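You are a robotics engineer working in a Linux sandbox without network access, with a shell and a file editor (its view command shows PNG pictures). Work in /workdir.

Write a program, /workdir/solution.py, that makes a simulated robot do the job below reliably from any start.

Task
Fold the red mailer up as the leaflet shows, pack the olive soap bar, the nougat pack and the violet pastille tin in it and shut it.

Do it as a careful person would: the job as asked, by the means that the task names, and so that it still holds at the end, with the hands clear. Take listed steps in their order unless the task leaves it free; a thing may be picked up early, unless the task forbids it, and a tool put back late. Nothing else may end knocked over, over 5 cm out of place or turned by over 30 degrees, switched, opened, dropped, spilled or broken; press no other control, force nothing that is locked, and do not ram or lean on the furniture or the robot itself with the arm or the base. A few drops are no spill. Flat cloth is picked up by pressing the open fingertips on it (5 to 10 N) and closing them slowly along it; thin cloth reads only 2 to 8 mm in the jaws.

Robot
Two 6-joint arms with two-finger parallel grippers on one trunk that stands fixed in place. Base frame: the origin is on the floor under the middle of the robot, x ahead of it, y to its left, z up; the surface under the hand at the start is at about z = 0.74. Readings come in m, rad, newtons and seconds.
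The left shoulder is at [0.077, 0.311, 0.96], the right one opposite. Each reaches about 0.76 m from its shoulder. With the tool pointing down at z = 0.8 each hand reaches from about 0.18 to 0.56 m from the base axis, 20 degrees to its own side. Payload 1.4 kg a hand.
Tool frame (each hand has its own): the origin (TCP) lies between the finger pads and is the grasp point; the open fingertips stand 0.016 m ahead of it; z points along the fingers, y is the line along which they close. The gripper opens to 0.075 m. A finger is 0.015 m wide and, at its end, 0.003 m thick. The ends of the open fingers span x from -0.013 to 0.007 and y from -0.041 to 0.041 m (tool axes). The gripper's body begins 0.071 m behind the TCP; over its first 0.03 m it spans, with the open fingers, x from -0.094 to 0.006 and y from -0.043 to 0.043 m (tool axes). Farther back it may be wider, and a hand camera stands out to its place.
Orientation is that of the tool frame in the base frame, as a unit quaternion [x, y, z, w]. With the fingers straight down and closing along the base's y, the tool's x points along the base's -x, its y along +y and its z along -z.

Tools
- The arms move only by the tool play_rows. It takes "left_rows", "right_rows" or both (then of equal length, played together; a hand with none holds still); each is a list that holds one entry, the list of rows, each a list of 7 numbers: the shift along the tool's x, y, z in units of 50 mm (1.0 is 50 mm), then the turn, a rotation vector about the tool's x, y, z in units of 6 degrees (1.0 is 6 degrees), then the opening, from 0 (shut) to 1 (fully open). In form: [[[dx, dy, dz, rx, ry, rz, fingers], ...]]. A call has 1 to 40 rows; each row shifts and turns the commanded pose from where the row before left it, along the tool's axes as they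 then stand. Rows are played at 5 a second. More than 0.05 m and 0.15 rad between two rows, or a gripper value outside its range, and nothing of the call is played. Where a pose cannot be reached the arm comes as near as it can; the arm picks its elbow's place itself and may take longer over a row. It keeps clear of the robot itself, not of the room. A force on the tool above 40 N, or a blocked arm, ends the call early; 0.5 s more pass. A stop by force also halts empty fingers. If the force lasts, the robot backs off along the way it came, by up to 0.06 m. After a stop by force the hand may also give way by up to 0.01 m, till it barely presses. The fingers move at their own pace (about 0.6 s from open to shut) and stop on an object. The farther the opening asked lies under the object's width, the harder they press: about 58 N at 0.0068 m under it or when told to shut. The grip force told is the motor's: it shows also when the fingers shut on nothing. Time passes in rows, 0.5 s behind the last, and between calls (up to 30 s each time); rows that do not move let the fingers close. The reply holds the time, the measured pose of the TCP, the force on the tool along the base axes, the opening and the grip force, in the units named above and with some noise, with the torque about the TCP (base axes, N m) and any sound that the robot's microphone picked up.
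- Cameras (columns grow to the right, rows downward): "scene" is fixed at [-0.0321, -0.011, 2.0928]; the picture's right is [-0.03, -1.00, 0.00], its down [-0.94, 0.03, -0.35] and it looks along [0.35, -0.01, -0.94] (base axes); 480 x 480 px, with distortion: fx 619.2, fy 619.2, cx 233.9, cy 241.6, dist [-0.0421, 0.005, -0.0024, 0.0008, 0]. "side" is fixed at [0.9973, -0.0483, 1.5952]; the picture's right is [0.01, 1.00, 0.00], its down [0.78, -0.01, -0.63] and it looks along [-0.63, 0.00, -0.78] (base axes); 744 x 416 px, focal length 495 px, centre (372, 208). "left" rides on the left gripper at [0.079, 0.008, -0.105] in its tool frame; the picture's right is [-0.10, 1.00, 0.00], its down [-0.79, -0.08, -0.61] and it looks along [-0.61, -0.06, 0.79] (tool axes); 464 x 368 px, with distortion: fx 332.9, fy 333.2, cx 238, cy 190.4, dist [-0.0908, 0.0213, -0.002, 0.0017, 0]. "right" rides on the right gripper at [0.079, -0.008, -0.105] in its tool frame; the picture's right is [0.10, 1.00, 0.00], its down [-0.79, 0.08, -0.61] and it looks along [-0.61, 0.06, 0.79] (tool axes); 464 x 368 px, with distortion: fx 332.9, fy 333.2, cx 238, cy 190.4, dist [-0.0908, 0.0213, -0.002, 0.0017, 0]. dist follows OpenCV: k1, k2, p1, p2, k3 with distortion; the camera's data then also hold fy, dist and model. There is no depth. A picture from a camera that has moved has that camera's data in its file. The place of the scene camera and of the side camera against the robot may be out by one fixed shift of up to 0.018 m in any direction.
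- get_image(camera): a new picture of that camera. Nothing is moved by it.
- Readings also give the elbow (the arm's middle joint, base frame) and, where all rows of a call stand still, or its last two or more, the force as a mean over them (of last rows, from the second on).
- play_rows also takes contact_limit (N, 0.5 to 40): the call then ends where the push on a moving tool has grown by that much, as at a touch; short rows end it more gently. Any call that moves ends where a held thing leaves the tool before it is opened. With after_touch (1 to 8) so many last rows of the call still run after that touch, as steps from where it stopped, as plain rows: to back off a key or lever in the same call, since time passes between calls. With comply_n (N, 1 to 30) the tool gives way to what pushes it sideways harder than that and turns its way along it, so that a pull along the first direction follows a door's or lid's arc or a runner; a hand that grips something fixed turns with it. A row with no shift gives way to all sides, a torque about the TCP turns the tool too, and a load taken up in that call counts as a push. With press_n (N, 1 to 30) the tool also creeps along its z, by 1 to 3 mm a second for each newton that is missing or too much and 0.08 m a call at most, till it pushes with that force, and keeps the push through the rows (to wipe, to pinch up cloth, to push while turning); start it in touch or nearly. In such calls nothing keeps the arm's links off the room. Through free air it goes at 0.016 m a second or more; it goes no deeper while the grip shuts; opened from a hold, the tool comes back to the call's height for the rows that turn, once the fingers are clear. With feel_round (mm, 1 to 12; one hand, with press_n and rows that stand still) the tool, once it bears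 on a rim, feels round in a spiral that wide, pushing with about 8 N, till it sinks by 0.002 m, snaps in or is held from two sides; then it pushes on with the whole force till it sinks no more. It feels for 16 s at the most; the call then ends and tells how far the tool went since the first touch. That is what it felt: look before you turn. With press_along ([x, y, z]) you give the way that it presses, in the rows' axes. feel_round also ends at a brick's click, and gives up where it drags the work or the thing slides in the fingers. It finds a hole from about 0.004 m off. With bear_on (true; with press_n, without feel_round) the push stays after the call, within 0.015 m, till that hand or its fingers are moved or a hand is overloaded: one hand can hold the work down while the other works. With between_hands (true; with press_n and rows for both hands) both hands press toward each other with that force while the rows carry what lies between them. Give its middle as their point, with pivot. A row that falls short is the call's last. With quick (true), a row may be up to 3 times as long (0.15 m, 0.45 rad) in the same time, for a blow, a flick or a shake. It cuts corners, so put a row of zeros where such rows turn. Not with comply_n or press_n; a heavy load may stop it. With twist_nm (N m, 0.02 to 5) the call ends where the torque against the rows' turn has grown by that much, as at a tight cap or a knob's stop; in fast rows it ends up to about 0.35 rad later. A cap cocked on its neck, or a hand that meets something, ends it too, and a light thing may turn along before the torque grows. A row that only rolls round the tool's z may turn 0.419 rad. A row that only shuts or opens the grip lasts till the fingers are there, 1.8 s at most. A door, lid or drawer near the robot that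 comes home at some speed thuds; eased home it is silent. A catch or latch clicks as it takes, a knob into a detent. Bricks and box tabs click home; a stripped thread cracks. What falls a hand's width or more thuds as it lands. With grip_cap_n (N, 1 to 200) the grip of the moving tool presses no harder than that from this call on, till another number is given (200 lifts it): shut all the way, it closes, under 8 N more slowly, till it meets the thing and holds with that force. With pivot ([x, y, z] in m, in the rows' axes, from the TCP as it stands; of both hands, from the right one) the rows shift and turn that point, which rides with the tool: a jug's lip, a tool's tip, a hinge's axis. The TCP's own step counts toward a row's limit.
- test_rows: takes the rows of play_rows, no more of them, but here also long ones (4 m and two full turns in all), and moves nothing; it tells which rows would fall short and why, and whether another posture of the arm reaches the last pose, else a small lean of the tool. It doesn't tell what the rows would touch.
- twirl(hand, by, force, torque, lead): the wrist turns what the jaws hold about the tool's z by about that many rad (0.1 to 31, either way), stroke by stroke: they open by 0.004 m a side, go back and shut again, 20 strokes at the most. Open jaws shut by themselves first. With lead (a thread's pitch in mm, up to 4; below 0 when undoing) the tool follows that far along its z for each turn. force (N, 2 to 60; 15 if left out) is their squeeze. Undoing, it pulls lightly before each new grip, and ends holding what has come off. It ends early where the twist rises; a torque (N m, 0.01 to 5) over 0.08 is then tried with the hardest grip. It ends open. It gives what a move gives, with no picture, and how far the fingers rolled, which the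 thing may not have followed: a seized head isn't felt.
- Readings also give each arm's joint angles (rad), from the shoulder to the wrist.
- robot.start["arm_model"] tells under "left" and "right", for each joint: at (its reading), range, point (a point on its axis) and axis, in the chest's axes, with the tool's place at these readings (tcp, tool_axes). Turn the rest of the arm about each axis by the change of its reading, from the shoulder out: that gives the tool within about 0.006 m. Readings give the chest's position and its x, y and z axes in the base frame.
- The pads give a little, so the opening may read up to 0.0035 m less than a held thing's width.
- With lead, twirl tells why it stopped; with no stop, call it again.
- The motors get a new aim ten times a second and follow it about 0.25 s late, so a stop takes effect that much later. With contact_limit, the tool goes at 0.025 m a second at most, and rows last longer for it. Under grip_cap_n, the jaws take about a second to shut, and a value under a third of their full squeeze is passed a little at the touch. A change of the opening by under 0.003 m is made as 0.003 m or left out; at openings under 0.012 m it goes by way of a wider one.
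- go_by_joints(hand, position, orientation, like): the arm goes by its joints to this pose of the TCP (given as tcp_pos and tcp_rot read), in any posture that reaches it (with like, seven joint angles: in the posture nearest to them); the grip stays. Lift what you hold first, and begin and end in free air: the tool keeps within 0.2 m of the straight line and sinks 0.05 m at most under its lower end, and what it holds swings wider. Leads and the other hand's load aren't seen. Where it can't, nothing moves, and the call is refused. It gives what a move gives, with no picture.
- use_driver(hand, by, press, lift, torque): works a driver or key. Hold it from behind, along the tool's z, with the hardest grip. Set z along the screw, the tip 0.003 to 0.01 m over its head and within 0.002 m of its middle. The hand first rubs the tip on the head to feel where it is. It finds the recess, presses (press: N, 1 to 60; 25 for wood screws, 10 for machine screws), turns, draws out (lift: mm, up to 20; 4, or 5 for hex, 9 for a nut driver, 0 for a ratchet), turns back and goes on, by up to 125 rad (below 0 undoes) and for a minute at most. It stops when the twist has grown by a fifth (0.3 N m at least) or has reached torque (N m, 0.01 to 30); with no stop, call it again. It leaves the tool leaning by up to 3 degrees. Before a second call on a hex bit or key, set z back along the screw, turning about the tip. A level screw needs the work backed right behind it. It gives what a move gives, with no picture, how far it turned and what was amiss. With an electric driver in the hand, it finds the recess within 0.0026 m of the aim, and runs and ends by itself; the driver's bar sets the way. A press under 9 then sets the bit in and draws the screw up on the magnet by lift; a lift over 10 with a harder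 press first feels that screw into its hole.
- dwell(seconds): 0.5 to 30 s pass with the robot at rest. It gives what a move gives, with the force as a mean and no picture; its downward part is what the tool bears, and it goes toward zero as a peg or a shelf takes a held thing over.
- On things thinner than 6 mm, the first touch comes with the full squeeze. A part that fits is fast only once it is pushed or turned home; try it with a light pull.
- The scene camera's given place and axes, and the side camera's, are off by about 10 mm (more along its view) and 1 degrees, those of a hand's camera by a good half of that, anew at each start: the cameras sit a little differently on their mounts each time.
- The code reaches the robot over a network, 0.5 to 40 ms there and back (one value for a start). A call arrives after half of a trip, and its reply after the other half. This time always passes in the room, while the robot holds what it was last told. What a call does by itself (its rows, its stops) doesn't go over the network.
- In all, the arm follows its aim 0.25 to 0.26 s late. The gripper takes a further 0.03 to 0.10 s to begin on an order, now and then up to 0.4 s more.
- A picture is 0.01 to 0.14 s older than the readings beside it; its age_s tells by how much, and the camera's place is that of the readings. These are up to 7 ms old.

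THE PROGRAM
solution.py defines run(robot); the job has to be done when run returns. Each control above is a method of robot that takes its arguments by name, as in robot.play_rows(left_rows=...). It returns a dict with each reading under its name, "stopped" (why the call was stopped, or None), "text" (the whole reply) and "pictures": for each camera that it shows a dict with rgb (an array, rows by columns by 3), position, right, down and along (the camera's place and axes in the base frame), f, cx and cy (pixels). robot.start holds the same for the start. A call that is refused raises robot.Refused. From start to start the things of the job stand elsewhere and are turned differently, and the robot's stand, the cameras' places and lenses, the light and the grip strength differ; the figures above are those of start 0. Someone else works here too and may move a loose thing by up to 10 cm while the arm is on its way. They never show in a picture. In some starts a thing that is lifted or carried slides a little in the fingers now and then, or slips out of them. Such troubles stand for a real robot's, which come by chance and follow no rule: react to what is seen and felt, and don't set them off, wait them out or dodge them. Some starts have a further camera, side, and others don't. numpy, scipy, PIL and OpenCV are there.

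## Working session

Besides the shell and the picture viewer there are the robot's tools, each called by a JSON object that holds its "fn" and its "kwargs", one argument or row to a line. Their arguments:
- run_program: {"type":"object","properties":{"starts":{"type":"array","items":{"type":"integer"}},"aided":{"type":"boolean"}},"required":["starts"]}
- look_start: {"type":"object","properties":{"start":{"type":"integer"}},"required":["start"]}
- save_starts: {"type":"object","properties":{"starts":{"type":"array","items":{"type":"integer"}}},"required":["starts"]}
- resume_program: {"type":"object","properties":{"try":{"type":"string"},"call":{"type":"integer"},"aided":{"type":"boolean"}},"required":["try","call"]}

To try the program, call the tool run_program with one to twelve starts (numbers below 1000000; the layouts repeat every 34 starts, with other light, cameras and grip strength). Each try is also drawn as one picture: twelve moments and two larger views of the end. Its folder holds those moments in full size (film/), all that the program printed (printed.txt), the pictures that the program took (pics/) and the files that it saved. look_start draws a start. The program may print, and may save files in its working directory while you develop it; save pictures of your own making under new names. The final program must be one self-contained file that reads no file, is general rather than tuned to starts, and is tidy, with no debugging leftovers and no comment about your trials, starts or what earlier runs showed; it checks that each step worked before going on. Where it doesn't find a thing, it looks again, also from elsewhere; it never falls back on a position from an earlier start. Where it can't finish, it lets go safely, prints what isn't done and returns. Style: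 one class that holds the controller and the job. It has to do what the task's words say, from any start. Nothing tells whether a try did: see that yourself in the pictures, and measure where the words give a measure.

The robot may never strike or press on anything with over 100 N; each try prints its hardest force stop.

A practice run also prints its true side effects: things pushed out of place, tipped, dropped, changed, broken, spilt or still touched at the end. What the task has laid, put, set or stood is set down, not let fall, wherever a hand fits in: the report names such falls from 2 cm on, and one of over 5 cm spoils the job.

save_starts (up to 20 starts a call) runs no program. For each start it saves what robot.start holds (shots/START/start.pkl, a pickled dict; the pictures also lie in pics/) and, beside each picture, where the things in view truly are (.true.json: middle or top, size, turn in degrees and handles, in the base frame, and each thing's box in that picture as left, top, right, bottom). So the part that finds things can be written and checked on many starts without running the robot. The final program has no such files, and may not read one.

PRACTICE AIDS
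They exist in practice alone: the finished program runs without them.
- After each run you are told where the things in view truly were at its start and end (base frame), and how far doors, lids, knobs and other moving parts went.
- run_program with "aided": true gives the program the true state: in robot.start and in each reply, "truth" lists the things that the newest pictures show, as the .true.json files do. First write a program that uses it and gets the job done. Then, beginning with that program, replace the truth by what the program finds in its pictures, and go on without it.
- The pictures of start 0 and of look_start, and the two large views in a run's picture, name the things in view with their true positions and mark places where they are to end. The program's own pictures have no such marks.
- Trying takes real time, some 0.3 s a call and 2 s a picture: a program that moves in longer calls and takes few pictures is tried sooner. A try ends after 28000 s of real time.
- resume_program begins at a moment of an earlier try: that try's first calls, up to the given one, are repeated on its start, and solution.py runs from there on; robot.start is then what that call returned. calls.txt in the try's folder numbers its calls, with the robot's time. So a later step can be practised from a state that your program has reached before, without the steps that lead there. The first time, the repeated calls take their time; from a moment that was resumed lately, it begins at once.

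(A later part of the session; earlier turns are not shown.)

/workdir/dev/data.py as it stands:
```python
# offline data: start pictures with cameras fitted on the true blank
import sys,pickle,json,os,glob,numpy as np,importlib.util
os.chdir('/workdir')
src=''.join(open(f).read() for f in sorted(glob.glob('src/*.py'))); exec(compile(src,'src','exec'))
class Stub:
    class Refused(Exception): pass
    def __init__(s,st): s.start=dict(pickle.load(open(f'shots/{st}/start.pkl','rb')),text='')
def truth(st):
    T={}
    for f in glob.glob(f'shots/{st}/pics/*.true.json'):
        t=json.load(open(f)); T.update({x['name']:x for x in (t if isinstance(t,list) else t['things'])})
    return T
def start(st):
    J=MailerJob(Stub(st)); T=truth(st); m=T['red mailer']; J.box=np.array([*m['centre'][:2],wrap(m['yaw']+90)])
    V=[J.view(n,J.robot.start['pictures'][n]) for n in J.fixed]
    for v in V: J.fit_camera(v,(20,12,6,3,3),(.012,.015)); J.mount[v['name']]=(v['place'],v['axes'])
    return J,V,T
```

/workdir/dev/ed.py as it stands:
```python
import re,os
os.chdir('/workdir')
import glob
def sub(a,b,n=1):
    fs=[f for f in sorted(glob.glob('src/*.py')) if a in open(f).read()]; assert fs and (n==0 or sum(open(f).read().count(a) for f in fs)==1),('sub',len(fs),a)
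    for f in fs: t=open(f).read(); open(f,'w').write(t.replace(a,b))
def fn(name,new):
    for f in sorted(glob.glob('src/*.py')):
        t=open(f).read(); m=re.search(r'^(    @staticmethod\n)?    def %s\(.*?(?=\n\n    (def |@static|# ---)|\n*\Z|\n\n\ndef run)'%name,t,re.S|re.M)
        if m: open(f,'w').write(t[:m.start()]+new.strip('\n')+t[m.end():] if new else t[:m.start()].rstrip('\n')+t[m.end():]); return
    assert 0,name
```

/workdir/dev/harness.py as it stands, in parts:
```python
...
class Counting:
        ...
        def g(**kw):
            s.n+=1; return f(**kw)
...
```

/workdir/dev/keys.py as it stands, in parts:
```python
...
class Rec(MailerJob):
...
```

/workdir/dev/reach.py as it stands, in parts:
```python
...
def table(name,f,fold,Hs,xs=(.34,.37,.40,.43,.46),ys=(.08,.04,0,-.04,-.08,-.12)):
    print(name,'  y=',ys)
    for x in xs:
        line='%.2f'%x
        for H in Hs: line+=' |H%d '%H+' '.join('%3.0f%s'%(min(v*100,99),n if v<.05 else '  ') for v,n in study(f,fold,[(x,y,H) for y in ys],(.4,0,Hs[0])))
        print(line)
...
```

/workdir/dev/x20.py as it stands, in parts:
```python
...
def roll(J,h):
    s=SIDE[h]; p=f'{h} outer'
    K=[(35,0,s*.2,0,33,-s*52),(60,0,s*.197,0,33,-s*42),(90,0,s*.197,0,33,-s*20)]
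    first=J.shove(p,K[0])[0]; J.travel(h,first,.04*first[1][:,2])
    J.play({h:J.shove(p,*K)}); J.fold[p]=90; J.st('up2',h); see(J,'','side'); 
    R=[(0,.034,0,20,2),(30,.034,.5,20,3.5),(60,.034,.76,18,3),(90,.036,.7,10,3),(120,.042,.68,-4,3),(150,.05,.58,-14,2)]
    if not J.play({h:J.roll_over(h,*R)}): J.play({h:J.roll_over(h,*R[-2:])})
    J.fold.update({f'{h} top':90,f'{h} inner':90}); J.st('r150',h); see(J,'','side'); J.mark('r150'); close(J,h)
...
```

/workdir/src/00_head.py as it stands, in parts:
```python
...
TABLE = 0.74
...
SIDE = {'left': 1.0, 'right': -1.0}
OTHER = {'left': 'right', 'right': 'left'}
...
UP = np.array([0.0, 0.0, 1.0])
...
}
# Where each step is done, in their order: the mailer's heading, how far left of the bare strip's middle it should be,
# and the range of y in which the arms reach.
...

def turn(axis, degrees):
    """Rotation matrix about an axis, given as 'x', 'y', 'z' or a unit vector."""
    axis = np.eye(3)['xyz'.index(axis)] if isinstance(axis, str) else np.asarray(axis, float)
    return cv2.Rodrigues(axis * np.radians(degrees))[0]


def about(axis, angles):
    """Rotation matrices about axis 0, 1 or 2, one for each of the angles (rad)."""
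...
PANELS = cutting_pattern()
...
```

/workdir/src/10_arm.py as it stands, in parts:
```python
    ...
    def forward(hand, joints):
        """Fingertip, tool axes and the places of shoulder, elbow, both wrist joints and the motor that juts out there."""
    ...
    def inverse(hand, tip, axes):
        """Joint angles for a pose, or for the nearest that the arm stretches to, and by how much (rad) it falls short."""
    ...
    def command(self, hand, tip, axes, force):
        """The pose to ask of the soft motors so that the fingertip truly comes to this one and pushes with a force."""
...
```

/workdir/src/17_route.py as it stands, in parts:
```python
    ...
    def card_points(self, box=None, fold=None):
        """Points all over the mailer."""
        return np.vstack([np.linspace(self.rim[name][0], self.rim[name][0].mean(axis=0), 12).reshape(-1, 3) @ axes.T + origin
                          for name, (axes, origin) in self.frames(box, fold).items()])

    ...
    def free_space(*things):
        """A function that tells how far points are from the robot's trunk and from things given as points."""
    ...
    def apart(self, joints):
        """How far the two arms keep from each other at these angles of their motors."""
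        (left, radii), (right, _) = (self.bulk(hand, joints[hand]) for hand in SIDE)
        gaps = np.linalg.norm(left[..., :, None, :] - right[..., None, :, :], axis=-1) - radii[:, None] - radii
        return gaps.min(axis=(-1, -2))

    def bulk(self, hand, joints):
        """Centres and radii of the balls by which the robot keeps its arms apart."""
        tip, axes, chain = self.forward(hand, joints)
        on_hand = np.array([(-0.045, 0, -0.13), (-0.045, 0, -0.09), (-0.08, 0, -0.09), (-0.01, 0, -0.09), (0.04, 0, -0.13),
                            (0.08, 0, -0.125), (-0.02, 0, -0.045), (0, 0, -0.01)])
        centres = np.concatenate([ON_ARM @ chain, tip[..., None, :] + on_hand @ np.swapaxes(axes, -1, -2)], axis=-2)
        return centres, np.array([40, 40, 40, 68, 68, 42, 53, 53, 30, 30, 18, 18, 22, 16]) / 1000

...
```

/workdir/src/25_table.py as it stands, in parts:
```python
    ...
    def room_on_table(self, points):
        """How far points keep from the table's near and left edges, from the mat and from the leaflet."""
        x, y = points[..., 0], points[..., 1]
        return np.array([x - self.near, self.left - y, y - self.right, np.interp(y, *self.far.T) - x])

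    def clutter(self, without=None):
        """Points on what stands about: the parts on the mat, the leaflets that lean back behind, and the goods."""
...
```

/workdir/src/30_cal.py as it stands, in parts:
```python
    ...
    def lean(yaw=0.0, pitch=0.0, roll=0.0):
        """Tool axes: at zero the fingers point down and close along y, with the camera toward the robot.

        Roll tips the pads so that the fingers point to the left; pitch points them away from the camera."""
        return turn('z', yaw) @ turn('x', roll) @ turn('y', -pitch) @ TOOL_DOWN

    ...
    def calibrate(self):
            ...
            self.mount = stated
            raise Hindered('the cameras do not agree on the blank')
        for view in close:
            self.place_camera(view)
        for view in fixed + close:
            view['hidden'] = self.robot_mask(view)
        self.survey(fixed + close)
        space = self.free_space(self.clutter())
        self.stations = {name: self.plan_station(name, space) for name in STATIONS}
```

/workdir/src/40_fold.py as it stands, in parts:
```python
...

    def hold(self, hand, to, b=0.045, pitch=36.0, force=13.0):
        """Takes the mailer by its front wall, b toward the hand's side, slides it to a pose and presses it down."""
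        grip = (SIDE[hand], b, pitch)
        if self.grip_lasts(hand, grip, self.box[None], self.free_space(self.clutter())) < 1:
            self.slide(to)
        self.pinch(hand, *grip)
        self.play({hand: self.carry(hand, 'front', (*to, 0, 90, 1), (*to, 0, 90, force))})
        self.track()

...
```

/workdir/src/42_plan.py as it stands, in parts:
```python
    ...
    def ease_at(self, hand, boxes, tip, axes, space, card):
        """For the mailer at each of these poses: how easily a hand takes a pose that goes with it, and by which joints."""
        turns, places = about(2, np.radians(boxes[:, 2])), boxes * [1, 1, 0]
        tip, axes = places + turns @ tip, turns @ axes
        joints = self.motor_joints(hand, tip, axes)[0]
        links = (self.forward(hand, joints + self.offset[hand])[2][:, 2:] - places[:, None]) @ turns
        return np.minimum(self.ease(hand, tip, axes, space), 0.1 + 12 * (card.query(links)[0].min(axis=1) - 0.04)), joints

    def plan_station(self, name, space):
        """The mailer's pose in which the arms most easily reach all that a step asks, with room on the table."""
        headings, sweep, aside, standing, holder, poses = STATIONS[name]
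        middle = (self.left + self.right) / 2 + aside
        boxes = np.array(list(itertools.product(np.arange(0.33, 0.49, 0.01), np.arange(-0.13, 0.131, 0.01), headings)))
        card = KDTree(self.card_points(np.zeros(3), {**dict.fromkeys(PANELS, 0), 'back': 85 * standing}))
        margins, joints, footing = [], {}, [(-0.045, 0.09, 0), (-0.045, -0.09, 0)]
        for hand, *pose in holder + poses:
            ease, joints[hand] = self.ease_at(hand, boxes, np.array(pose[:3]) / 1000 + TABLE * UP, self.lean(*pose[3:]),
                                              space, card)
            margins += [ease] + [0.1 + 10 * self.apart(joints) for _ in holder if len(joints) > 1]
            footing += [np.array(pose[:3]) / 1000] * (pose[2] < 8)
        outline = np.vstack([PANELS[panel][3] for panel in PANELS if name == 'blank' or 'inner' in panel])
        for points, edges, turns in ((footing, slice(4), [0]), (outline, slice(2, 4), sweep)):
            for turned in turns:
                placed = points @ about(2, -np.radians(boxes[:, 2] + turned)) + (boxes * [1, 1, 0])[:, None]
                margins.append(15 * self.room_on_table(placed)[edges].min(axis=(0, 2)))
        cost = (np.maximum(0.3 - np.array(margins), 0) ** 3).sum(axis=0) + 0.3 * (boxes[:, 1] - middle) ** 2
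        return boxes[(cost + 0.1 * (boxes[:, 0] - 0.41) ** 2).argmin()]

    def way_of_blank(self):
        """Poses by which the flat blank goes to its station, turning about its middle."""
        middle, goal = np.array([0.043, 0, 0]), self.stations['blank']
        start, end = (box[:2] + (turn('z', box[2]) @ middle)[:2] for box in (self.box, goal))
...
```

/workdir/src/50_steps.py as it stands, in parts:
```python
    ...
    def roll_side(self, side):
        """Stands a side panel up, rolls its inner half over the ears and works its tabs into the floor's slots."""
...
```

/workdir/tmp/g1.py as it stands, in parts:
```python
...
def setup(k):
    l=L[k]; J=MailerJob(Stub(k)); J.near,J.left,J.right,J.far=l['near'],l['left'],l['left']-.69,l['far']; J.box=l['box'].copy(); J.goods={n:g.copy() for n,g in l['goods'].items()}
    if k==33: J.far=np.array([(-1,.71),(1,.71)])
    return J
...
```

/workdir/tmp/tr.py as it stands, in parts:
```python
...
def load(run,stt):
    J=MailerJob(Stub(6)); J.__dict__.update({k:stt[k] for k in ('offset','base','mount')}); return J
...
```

```bash
cd /workdir; cat > tmp/e.py <<'E'
exec(open('dev/ed.py').read())
t=open('src/00_head.py').read(); i=t.index("# Where each step is done"); j=t.index("\n\n\ndef turn(")
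t=t[:i]+'''# What each step asks of the place where it is done, in their order: the mailer's possible headings, how far it turns
# from there, how far left of the bare strip's middle it should be, whether the lid stands up, the hand at work, the pose
# of the hand that holds, and the hardest poses of the one at work. A pose is a, b, z (mm), yaw, pitch and roll. A step
# on the right side is given as its mirror image on the left.
EARS = (range(-16, 17, 4), [0], 0, True, 'left', [(-54, 20, 39, 90, 25, 0), (-54, 20, 109, 90, 25, 0)],
        [(83, 170, 36, 0, 0, -62), (83, 134, 18, 0, 0, -62), (-92, 159, 34, 0, 0, -62)])
WALL = (range(-8, 25, 4), [0], 0, True, 'left', [(-54, -45, 109, 90, 36, 0), (-54, -45, 39, 90, 36, 0)],
        [(8, 235, 2, 18, -12, -12), (107, 162, 153, -10, 0, -62), (-22, 209, 80, 0, 33, -51), (0, 79, 28, 0, 33, 14)])
WING = (range(-12, 21, 4), [0], 0, True, 'left', [(-54, -45, 109, 90, 36, 0), (-54, -45, 39, 90, 36, 0)],
        [(79, 167, 141, 0, 0, -62), (26, 50, 122, 36, 0, -62), (-8, 170, 165, 16, 0, -62)])
STATIONS = {
    'blank': (range(-78, -53, 4), [-8, 8], 0.06, False, 'left', [(139, -26, 73, 90, 22, 40), (97, 0, 3, 90, 22, 40)],
              [(-135, 30, 2, 72, -12, -12), (-109, 15, 44, 72, -12, -12), (-72, 23, 6, 71, -8, -16), (-88, 22, 58, 91, 37, -41),
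               (96, 19, 164, 90, 38, -30)]),
    'overbend': (range(-115, -94, 5), [0, 15, 30, 45], 0.06, False, 'left', [], [(-22, 30, 22, 90, 38, 57), (-54, 30, 39, 90, 38, 0)]),
    'back': (range(-40, -14, 5), [-45, -30, -15, 0, 15], 0.03, False, 'right', [(0, 196, 83, 0, 15, 0), (0, 196, 3, 0, 15, 0)],
             [(181, -160, 89, 10, 0, 62), (187, -85, 80, 10, 0, 62), (-14, -40, 45, 10, 0, 35)]),
    'left ears': EARS, 'right ears': EARS, 'right wall': WALL, 'left wall': WALL,
    'packing': (range(-12, 13, 4), [0], 0, True, 'left', [(32, -21, 25, 90, 18, -22), (13, -21, 108, 90, 18, -22)],
                [(0, 51, 25, 0, 33, 18), (0, 35, 108, 0, 33, 18), (-19, -25, 100, 0, 20, 0)]),
    'left wing': WING, 'right wing': WING,
    'lid': (range(-8, 17, 4), [0], 0, False, 'left', [], [(54, 56, 238, -90, 36, 0), (42, 15, 172, -90, 36, 78), (-10, 15, 161, -90, 36, 73)]),
}'''+t[j:]
open('src/00_head.py','w').write(t)
fn('plan_station','''
    def plan_station(self, name, space):
        """The mailer's pose in which the arms most easily reach all that a step asks, with room on the table."""
        headings, sweep, aside, standing, worker, holding, working = STATIONS[name]
        m = -1 if name.startswith('right') else 1
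        hands = (OTHER[worker], worker)[::m]
        boxes = np.array(list(itertools.product(np.arange(0.33, 0.49, 0.01), np.arange(-0.13, 0.131, 0.01), headings))) * [1, 1, m]
        card = KDTree(self.card_points(np.zeros(3), {**dict.fromkeys(PANELS, 0), 'back': 85 * standing}))
        margins, joints, footing = [], {}, [(-0.045, 0.09, 0), (-0.045, -0.09, 0)]
        for hand, poses in zip(hands, (holding, working)):
            for pose in np.reshape(poses, (-1, 6)) * [0.001, 0.001 * m, 0.001, m, 1, m]:
                ease, joints[hand] = self.ease_at(hand, boxes, pose[:3] + TABLE * UP, self.lean(*pose[3:]), space, card)
                margins += [ease, 0.2 + 10 * self.apart(joints)] if len(joints) > 1 and name != 'packing' else [ease]
                footing += [pose[:3]] * int(pose[2] < 0.005)
        outline = np.vstack([PANELS[panel][3] for panel in PANELS if name == 'blank' or 'inner' in panel])
        for points, edges, turns in ((np.array(footing), slice(4), [0]), (outline, slice(2, 4), sweep)):
            for turned in turns:
                placed = points @ about(2, -np.radians(boxes[:, 2] + turned)) + (boxes * [1, 1, 0])[:, None]
                margins.append(0.1 + 15 * self.room_on_table(placed)[edges].min(axis=(0, 2)))
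        cost = (np.maximum(0.3 - np.array(margins), 0) ** 3).sum(axis=0) + 0.1 * (boxes[:, 0] - 0.41) ** 2
        self.dbg = (boxes, np.array(margins))
        return boxes[(cost + 0.3 * (boxes[:, 1] - (self.left + self.right) / 2 - aside) ** 2).argmin()]
''')
E
python3 tmp/e.py; cat tmp/g1.py | head -20 | cut -c1-200; cat > tmp/p1.py <<'E'
exec(open('/workdir/dev/data.py').read())
import time
L=pickle.load(open('tmp/layouts.pkl','rb'))
E
```

```text
exec(open('/workdir/dev/data.py').read())
import time
L=pickle.load(open('tmp/layouts.pkl','rb'))
def setup(k):
    l=L[k]; J=MailerJob(Stub(k)); J.near,J.left,J.right,J.far=l['near'],l['left'],l['left']-.69,l['far']; J.box=l['box'].copy(); J.goods={n:g.copy() for n,g in l['goods'].items()}
    if k==33: J.far=np.array([(-1,.71),(1,.71)])
    return J
if __name__=='__main__':
  for k in L:
    J=setup(k); out=[]
    for n in GOODS:
        g=J.goods.pop(n); sp=J.free_space(); J.goods[n]=g
        a=J.best_grasp(n,g,[PACKING[n][3]],SIDE,sp); b=a or J.best_grasp(n,g,[15,0,30,42,-15],SIDE,sp)
        if not a: out.append('%s%s:%s'%(n[0],np.round(g,2),b and '%s %.0f %d'%b))
    if out: print(k,*out)
```

```bash
cd /workdir; cat > tmp/p1.py <<'E'
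__name__='x'
exec(open('/workdir/tmp/g1.py').read())
print(list(STATIONS)); t0=time.time()
for k in L:
    J=setup(k); J.goods={}; sp=J.free_space(J.clutter()); out=[]
    for n in STATIONS:
        b=J.plan_station(n,sp); B,M=J.dbg; m=M[:,np.abs(B-b).sum(1).argmin()]
        if n not in('left wing','right wing','packing','lid') or m.min()<.1: out.append('%d,%d,%d'%(round(b[0]*100),round(b[1]*100),b[2])+('!%d:%d'%(m.argmin(),m.min()*100) if m.min()<.1 else ''))
    print(k,'n%d m%d f%d'%(J.near*100,(J.left-.345)*100,J.far[:,1].min()*100),*out)
print((time.time()-t0)/34)
E
python3 tmp/p1.py
```

```text
['blank', 'overbend', 'back', 'left ears', 'right ears', 'right wall', 'left wall', 'packing', 'left wing', 'right wing', 'lid']
0 n22 m-4 f70 41,2,-78 41,2,-115 41,-1,-35 41,-4,-4 41,0,0 45,1,-12!9:1 38,-9,0!9:2
1 n22 m6 f71 41,13,-78 41,13,-115 41,10,-30 41,7,4 41,9,4 38,9,0!9:2 47,1,16!9:1
2 n18 m-9 f58 41,-3,-78 41,-3,-115 41,-6,-30 41,-9,-4 46,-4,-16 46,-2,-16!9:1 38,-9,0!9:2
3 n28 m-9 f78 41,-3,-78 41,-3,-115 41,-6,-30 41,-9,-4 46,-4,-16 46,-2,-16!9:1 38,-9,0!9:2
4 n28 m5 f77 41,12,-78 41,12,-115 41,9,-35 41,6,4 41,8,4 38,9,0!9:2 47,1,16!9:1
5 n23 m6 f68 41,13,-78 41,13,-115 41,10,-30 41,7,4 41,9,4 38,9,0!9:2 47,1,16!9:1
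6 n23 m-4 f73 41,2,-78 41,2,-115 41,-1,-35 41,-4,-4 41,0,0 45,1,-12!9:1 38,-9,0!9:2
7 n23 m0 f71 41,6,-78 41,6,-115 41,3,-30 41,0,0 41,3,0 40,6,-4!9:2 43,-4,8!9:2
8 n28 m0 f75 41,6,-78 41,6,-115 41,3,-30 41,0,0 41,3,0 40,6,-4!9:2 43,-4,8!9:2
9 n33 m5 f79 44,12,-78 41,12,-115 42,9,-20 41,6,4 41,8,4 41,7,-4!9:2 47,1,16!9:1
10 n18 m1 f67 41,7,-78 41,7,-115 41,4,-30 41,1,0 38,4,0 40,6,-4!9:2 43,-4,8!9:2
11 n28 m-4 f71 41,2,-78 41,2,-115 41,-1,-35 41,-4,-4 41,0,0 45,1,-12!9:1 38,-9,0!9:2
12 n23 m-9 f72 41,-3,-78 41,-3,-115 41,-6,-30 41,-9,-4 46,-4,-16 46,-2,-16!9:1 38,-9,0!9:2
13 n23 m1 f72 41,7,-78 41,7,-115 41,4,-30 41,1,0 41,4,0 40,6,-4!9:2 43,-4,8!9:2
14 n28 m-9 f72 41,-3,-78 41,-3,-115 41,-6,-30 41,-9,-4 46,-4,-16 46,-2,-16!9:1 38,-9,0!9:2
15 n22 m-4 f69 41,2,-78 41,2,-115 41,-1,-35 41,-4,-4 41,0,0 45,1,-12!9:1 38,-9,0!9:2
16 n23 m0 f69 41,6,-78 41,6,-115 41,3,-30 41,0,0 41,3,0 40,6,-4!9:2 43,-4,8!9:2
17 n28 m1 f76 41,8,-78 41,8,-115 41,5,-35 41,2,0 41,4,4 40,6,-4!9:2 43,-4,8!9:2
18 n36 m6 f85 48,12,-70 45,12,-115 46,9,-25 44,6,8 43,9,0 44,7,-8!9:0 47,1,16!9:1
19 n18 m-9 f68 41,-4,-78 41,-4,-115 41,-7,-30 41,-10,-4 46,-5,-16 46,-2,-16!9:1 38,-9,0!9:2
20 n23 m0 f73 41,7,-78 41,7,-115 41,4,-35 41,1,0 41,3,0 40,6,-4!9:2 43,-4,8!9:2
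21 n18 m-9 f62 39,-4,-74 39,-4,-115 39,-7,-30 41,-10,-4 46,-5,-16 46,-2,-16!9:1 38,-9,0!9:2
22 n28 m-4 f76 41,2,-78 41,2,-115 41,-1,-35 41,-4,-4 41,0,0 45,1,-12!9:1 38,-9,0!9:2
23 n28 m6 f74 41,12,-78 41,12,-115 41,9,-30 41,6,4 41,8,4 38,9,0!9:2 47,1,16!9:1
24 n18 m-9 f67 41,-3,-78 41,-3,-115 41,-6,-30 41,-9,-4 46,-4,-16 46,-2,-16!9:1 38,-9,0!9:2
25 n23 m-4 f70 41,2,-78 41,2,-115 41,-1,-35 41,-4,-4 41,0,0 45,1,-12!9:1 38,-9,0!9:2
26 n23 m-9 f67 41,-4,-78 41,-4,-115 41,-7,-30 41,-10,-4 41,-4,0 46,-2,-16!9:1 38,-9,0!9:2
27 n33 m-4 f78 44,2,-78 41,2,-115 42,-1,-20 41,-4,-4 41,0,0 45,1,-12!9:1 40,-6,4!9:2
28 n33 m-9 f80 45,-4,-70 41,-4,-115 43,-7,-30 41,-10,-4 41,-4,0 46,-2,-16!9:1 40,-6,4!9:2
29 n17 m-9 f65 41,-3,-78 41,-3,-115 41,-6,-30 41,-9,-4 46,-4,-16 46,-2,-16!9:1 38,-9,0!9:2
30 n28 m-9 f74 41,-3,-78 41,-3,-115 41,-6,-30 41,-9,-4 46,-4,-16 46,-2,-16!9:1 38,-9,0!9:2
31 n18 m0 f68 41,6,-78 41,6,-115 41,3,-30 41,0,0 42,4,-8 40,6,-4!9:2 43,-4,8!9:2
32 n33 m-14 f79 45,-8,-66 41,-7,-115 43,-10,-30 41,-13,-4 46,-8,-16 48,-5,-20!9:1 40,-6,4!9:2
33 n23 m0 f71 41,7,-78 41,7,-115 41,4,-35 41,1,0 41,3,0 40,6,-4!9:2 43,-4,8!9:2
5.9454091156230255
```

```bash
cd /workdir; cat > tmp/p2.py <<'E'
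__name__='x'
exec(open('/workdir/dev/keys.py').read())
def worst(f,fold,nom):
    J=Rec(nom,fold); f(J); cur={}; w=(9,)
    for h,(t,R,o,F) in J.rec:
        cur[h]=J.inverse(h,*J.command(h,t,R,F))[0]
        if len(cur)==2 and J.rec_on(t) if 0 else len(cur)==2 and (np.any(F) or h==J.worker):
            (l,r),(rr,_)=(J.bulk(x,cur[x]) for x in SIDE); g=np.linalg.norm(l[:,None]-rr,axis=-1)-r[:,None]-r
            if J.holding(cur): w=min(w,(round(g.min(),3),np.unravel_index(g.argmin(),g.shape),h,tuple(np.round(turn('z',-nom[2])@(t-[*nom[:2],TABLE]),3))))
    print(nom,w)
Rec.holding=lambda s,c:s.forward(OTHER[s.worker],c[OTHER[s.worker]])[0][2]<.8
Rec.worker='left'
for nom in [(.41,-.04,8),(.41,0,8),(.43,-.04,8),(.41,-.08,0),(.41,.03,8),(.41,-.04,0)]: worst(lambda J:J.roll_side('left'),{**W,**E4,'back':75},nom)
E
python3 tmp/p2.py | sed 's/np.float64//g;s/np.int64//g'; grep -n "hold(" dev/x1[7-9].py dev/x2[0-5].py | cut -c1-200 | head -8; grep -c "robot's body" runs/04[5-9]*/texts.txt runs/05*/texts.txt | grep -v ':0'
```

```text
(0.41, -0.04, 8) ((-0.013), ((5), (5)), 'left', ((-0.0), (0.079), (0.028)))
(0.41, 0, 8) ((-0.016), ((5), (5)), 'left', ((-0.0), (0.079), (0.028)))
(0.43, -0.04, 8) ((-0.009), ((5), (5)), 'left', ((-0.0), (0.079), (0.028)))
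(0.41, -0.08, 0) ((-0.012), ((5), (5)), 'left', ((0.0), (0.079), (0.028)))
(0.41, 0.03, 8) ((-0.017), ((5), (5)), 'left', ((-0.0), (0.079), (0.028)))
(0.41, -0.04, 0) ((-0.016), ((5), (5)), 'left', ((0.0), (0.079), (0.028)))
dev/x17.py:30:    J.hold('right',.02); ear(J,'left','back'); J.let_go('right'); J.park('right','left'); sync(J); J.ang('ears'); J.mark('ears')
dev/x17.py:31:    J.hold('left',.02,pitch=36,force=14); lift_side(J,'right'); nudge(J,'right'); roll(J,'right')
dev/x18.py:42:    J.hold('right',-.02,(.395,-.05,0),pitch=36,force=14); lift_side(J,'left'); roll(J,'left'); J.let_go('right'); J.park('right'); press(J,'left'); J.park('left'); sync(J); J.ang('L'); J
dev/x19.py:58:    J.hold('right',-.045,(.41,-.05,0),pitch=36,force=14); sync(J,False); J.ang('held'); lift_side(J,'left'); roll(J,'left'); J.let_go('right'); J.park('right','left'); sync(J); J.ang('L'
dev/x21.py:33:    J.hold('right',-.045,(.40,-.005,-2),pitch=36,force=12); sync(J); J.ang('held'); wing(J,'left'); J.let_go('right'); J.park('right','left'); sync(J); J.ang('LW'); J.mark('LW')
dev/x21.py:34:    J.hold('left',.045,pitch=36,force=12); wing(J,'right'); J.let_go('left'); J.park('right','left'); sync(J); J.ang('RW'); J.mark('RW')
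runs/049_start6/texts.txt:1
runs/055_start6/texts.txt:1
```

```bash
cd /workdir; grep -h -B14 "robot's body" runs/049_start6/texts.txt runs/055_start6/texts.txt | grep -E "^#|tcp_pos|body" | cut -c1-150
cat > tmp/e.py <<'E'
exec(open('dev/ed.py').read())
sub("[40, 40, 40, 68, 68, 42, 53,","[40, 40, 40, 68, 68, 37, 53,")
sub("def hold(self, hand, to, b=0.045, pitch=36.0, force=13.0):","def hold(self, hand, to, b=0.05, pitch=40.0, force=13.0):")
sub("[(-54, -45, 109, 90, 36, 0), (-54, -45, 39, 90, 36, 0)]","[(-54, -50, 109, 90, 40, 0), (-54, -50, 39, 90, 40, 0)]",0)
sub('''        cost = (np.maximum(0.3 - np.array(margins), 0) ** 3).sum(axis=0) + 0.1 * (boxes[:, 0] - 0.41) ** 2
        self.dbg = (boxes, np.array(margins))
        return boxes[(cost + 0.3 * (boxes[:, 1] - (self.left + self.right) / 2 - aside) ** 2).argmin()]''','''        usual = [0.41, (self.left + self.right) / 2 + aside, boxes[:, 2].mean()]
        self.dbg = (boxes, np.array(margins))
        return boxes[((np.maximum(0.3 - np.array(margins), 0) ** 3).sum(axis=0) + (boxes - usual) ** 2 @ [0.3, 0.5, 2e-5]).argmin()]''')
E
python3 tmp/e.py; cat > tmp/p1.py <<'E'
__name__='x'
exec(open('/workdir/tmp/g1.py').read())
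S={}
for k in L:
    J=setup(k); J.goods={}; sp=J.free_space(J.clutter()); out=[]; S[k]={}
    for n in STATIONS:
        S[k][n]=b=J.plan_station(n,sp); B,M=J.dbg; m=M[:,np.abs(B-b).sum(1).argmin()]
        if n not in('left wing','right wing','packing','lid') or m.min()<.12: out.append('%d,%d,%d'%(round(b[0]*100),round(b[1]*100),b[2])+('!%d:%d'%(m.argmin(),m.min()*100) if m.min()<.12 else ''))
    if k in (0,1,2,9,14,18,21,28,32) or '!' in ''.join(out): print(k,'n%d m%d f%d'%(J.near*100,(J.left-.345)*100,J.far[:,1].min()*100),*out)
pickle.dump(S,open('tmp/stations.pkl','wb'))
E
python3 tmp/p1.py
```

```text
#315 ['stopped', 'text', 'clock', 'chest position', 'chest axes', 'truth', 'pictures']
left_tcp_pos: [0.3745, 0.0245, 0.7804]
left hand out of reach, approached as far as the arm can: row 6 (row 6: the arm would meet the robot's body; short by 0.026 m and 0.07 rad)
#328 ['stopped', 'text', 'taken', 'truth', 'pictures']
#329 ['stopped', 'text', 'clock', 'chest position', 'chest axes', 'stops so far', 'truth', 'pictures']
left_tcp_pos: [0.3979, 0.0259, 0.7762]
left hand out of reach, approached as far as the arm can: row 7 (row 7: the arm would meet the robot's body; short by 0.028 m and 0.087 rad)
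0 n22 m-4 f70 41,2,-66 41,2,-105 41,-1,-30 41,-4,0 41,0,0 43,-1,-12 42,-6,8
1 n22 m6 f71 42,13,-66 41,13,-105 41,10,-30 40,6,0 41,9,0 42,9,-8 43,1,12
2 n18 m-9 f58 41,-3,-66 40,-3,-105 41,-6,-30 41,-9,0 42,-1,-8 45,-4,-16 43,-10,8
9 n33 m5 f79 45,12,-66 42,12,-105 43,9,-30 40,6,0 41,8,0 42,8,-8 43,1,12
14 n28 m-9 f72 41,-3,-66 40,-3,-105 41,-6,-30 41,-9,0 41,-3,0 45,-4,-16 43,-10,8
18 n36 m6 f85 48,12,-66 46,12,-105 46,9,-25 43,6,4 43,8,0 44,9,-8 45,3,16
21 n18 m-9 f62 39,-5,-66 38,-3,-105 39,-7,-30 41,-10,0 40,-4,0 45,-4,-16 43,-11,8
28 n33 m-9 f80 45,-4,-66 42,-2,-105 43,-7,-30 41,-10,0 41,-4,0 45,-4,-16 43,-11,8
32 n33 m-14 f79 45,-8,-66 42,-5,-110 43,-10,-30 41,-13,0 39,-8,0 46,-7,-20 41,-13,4
```

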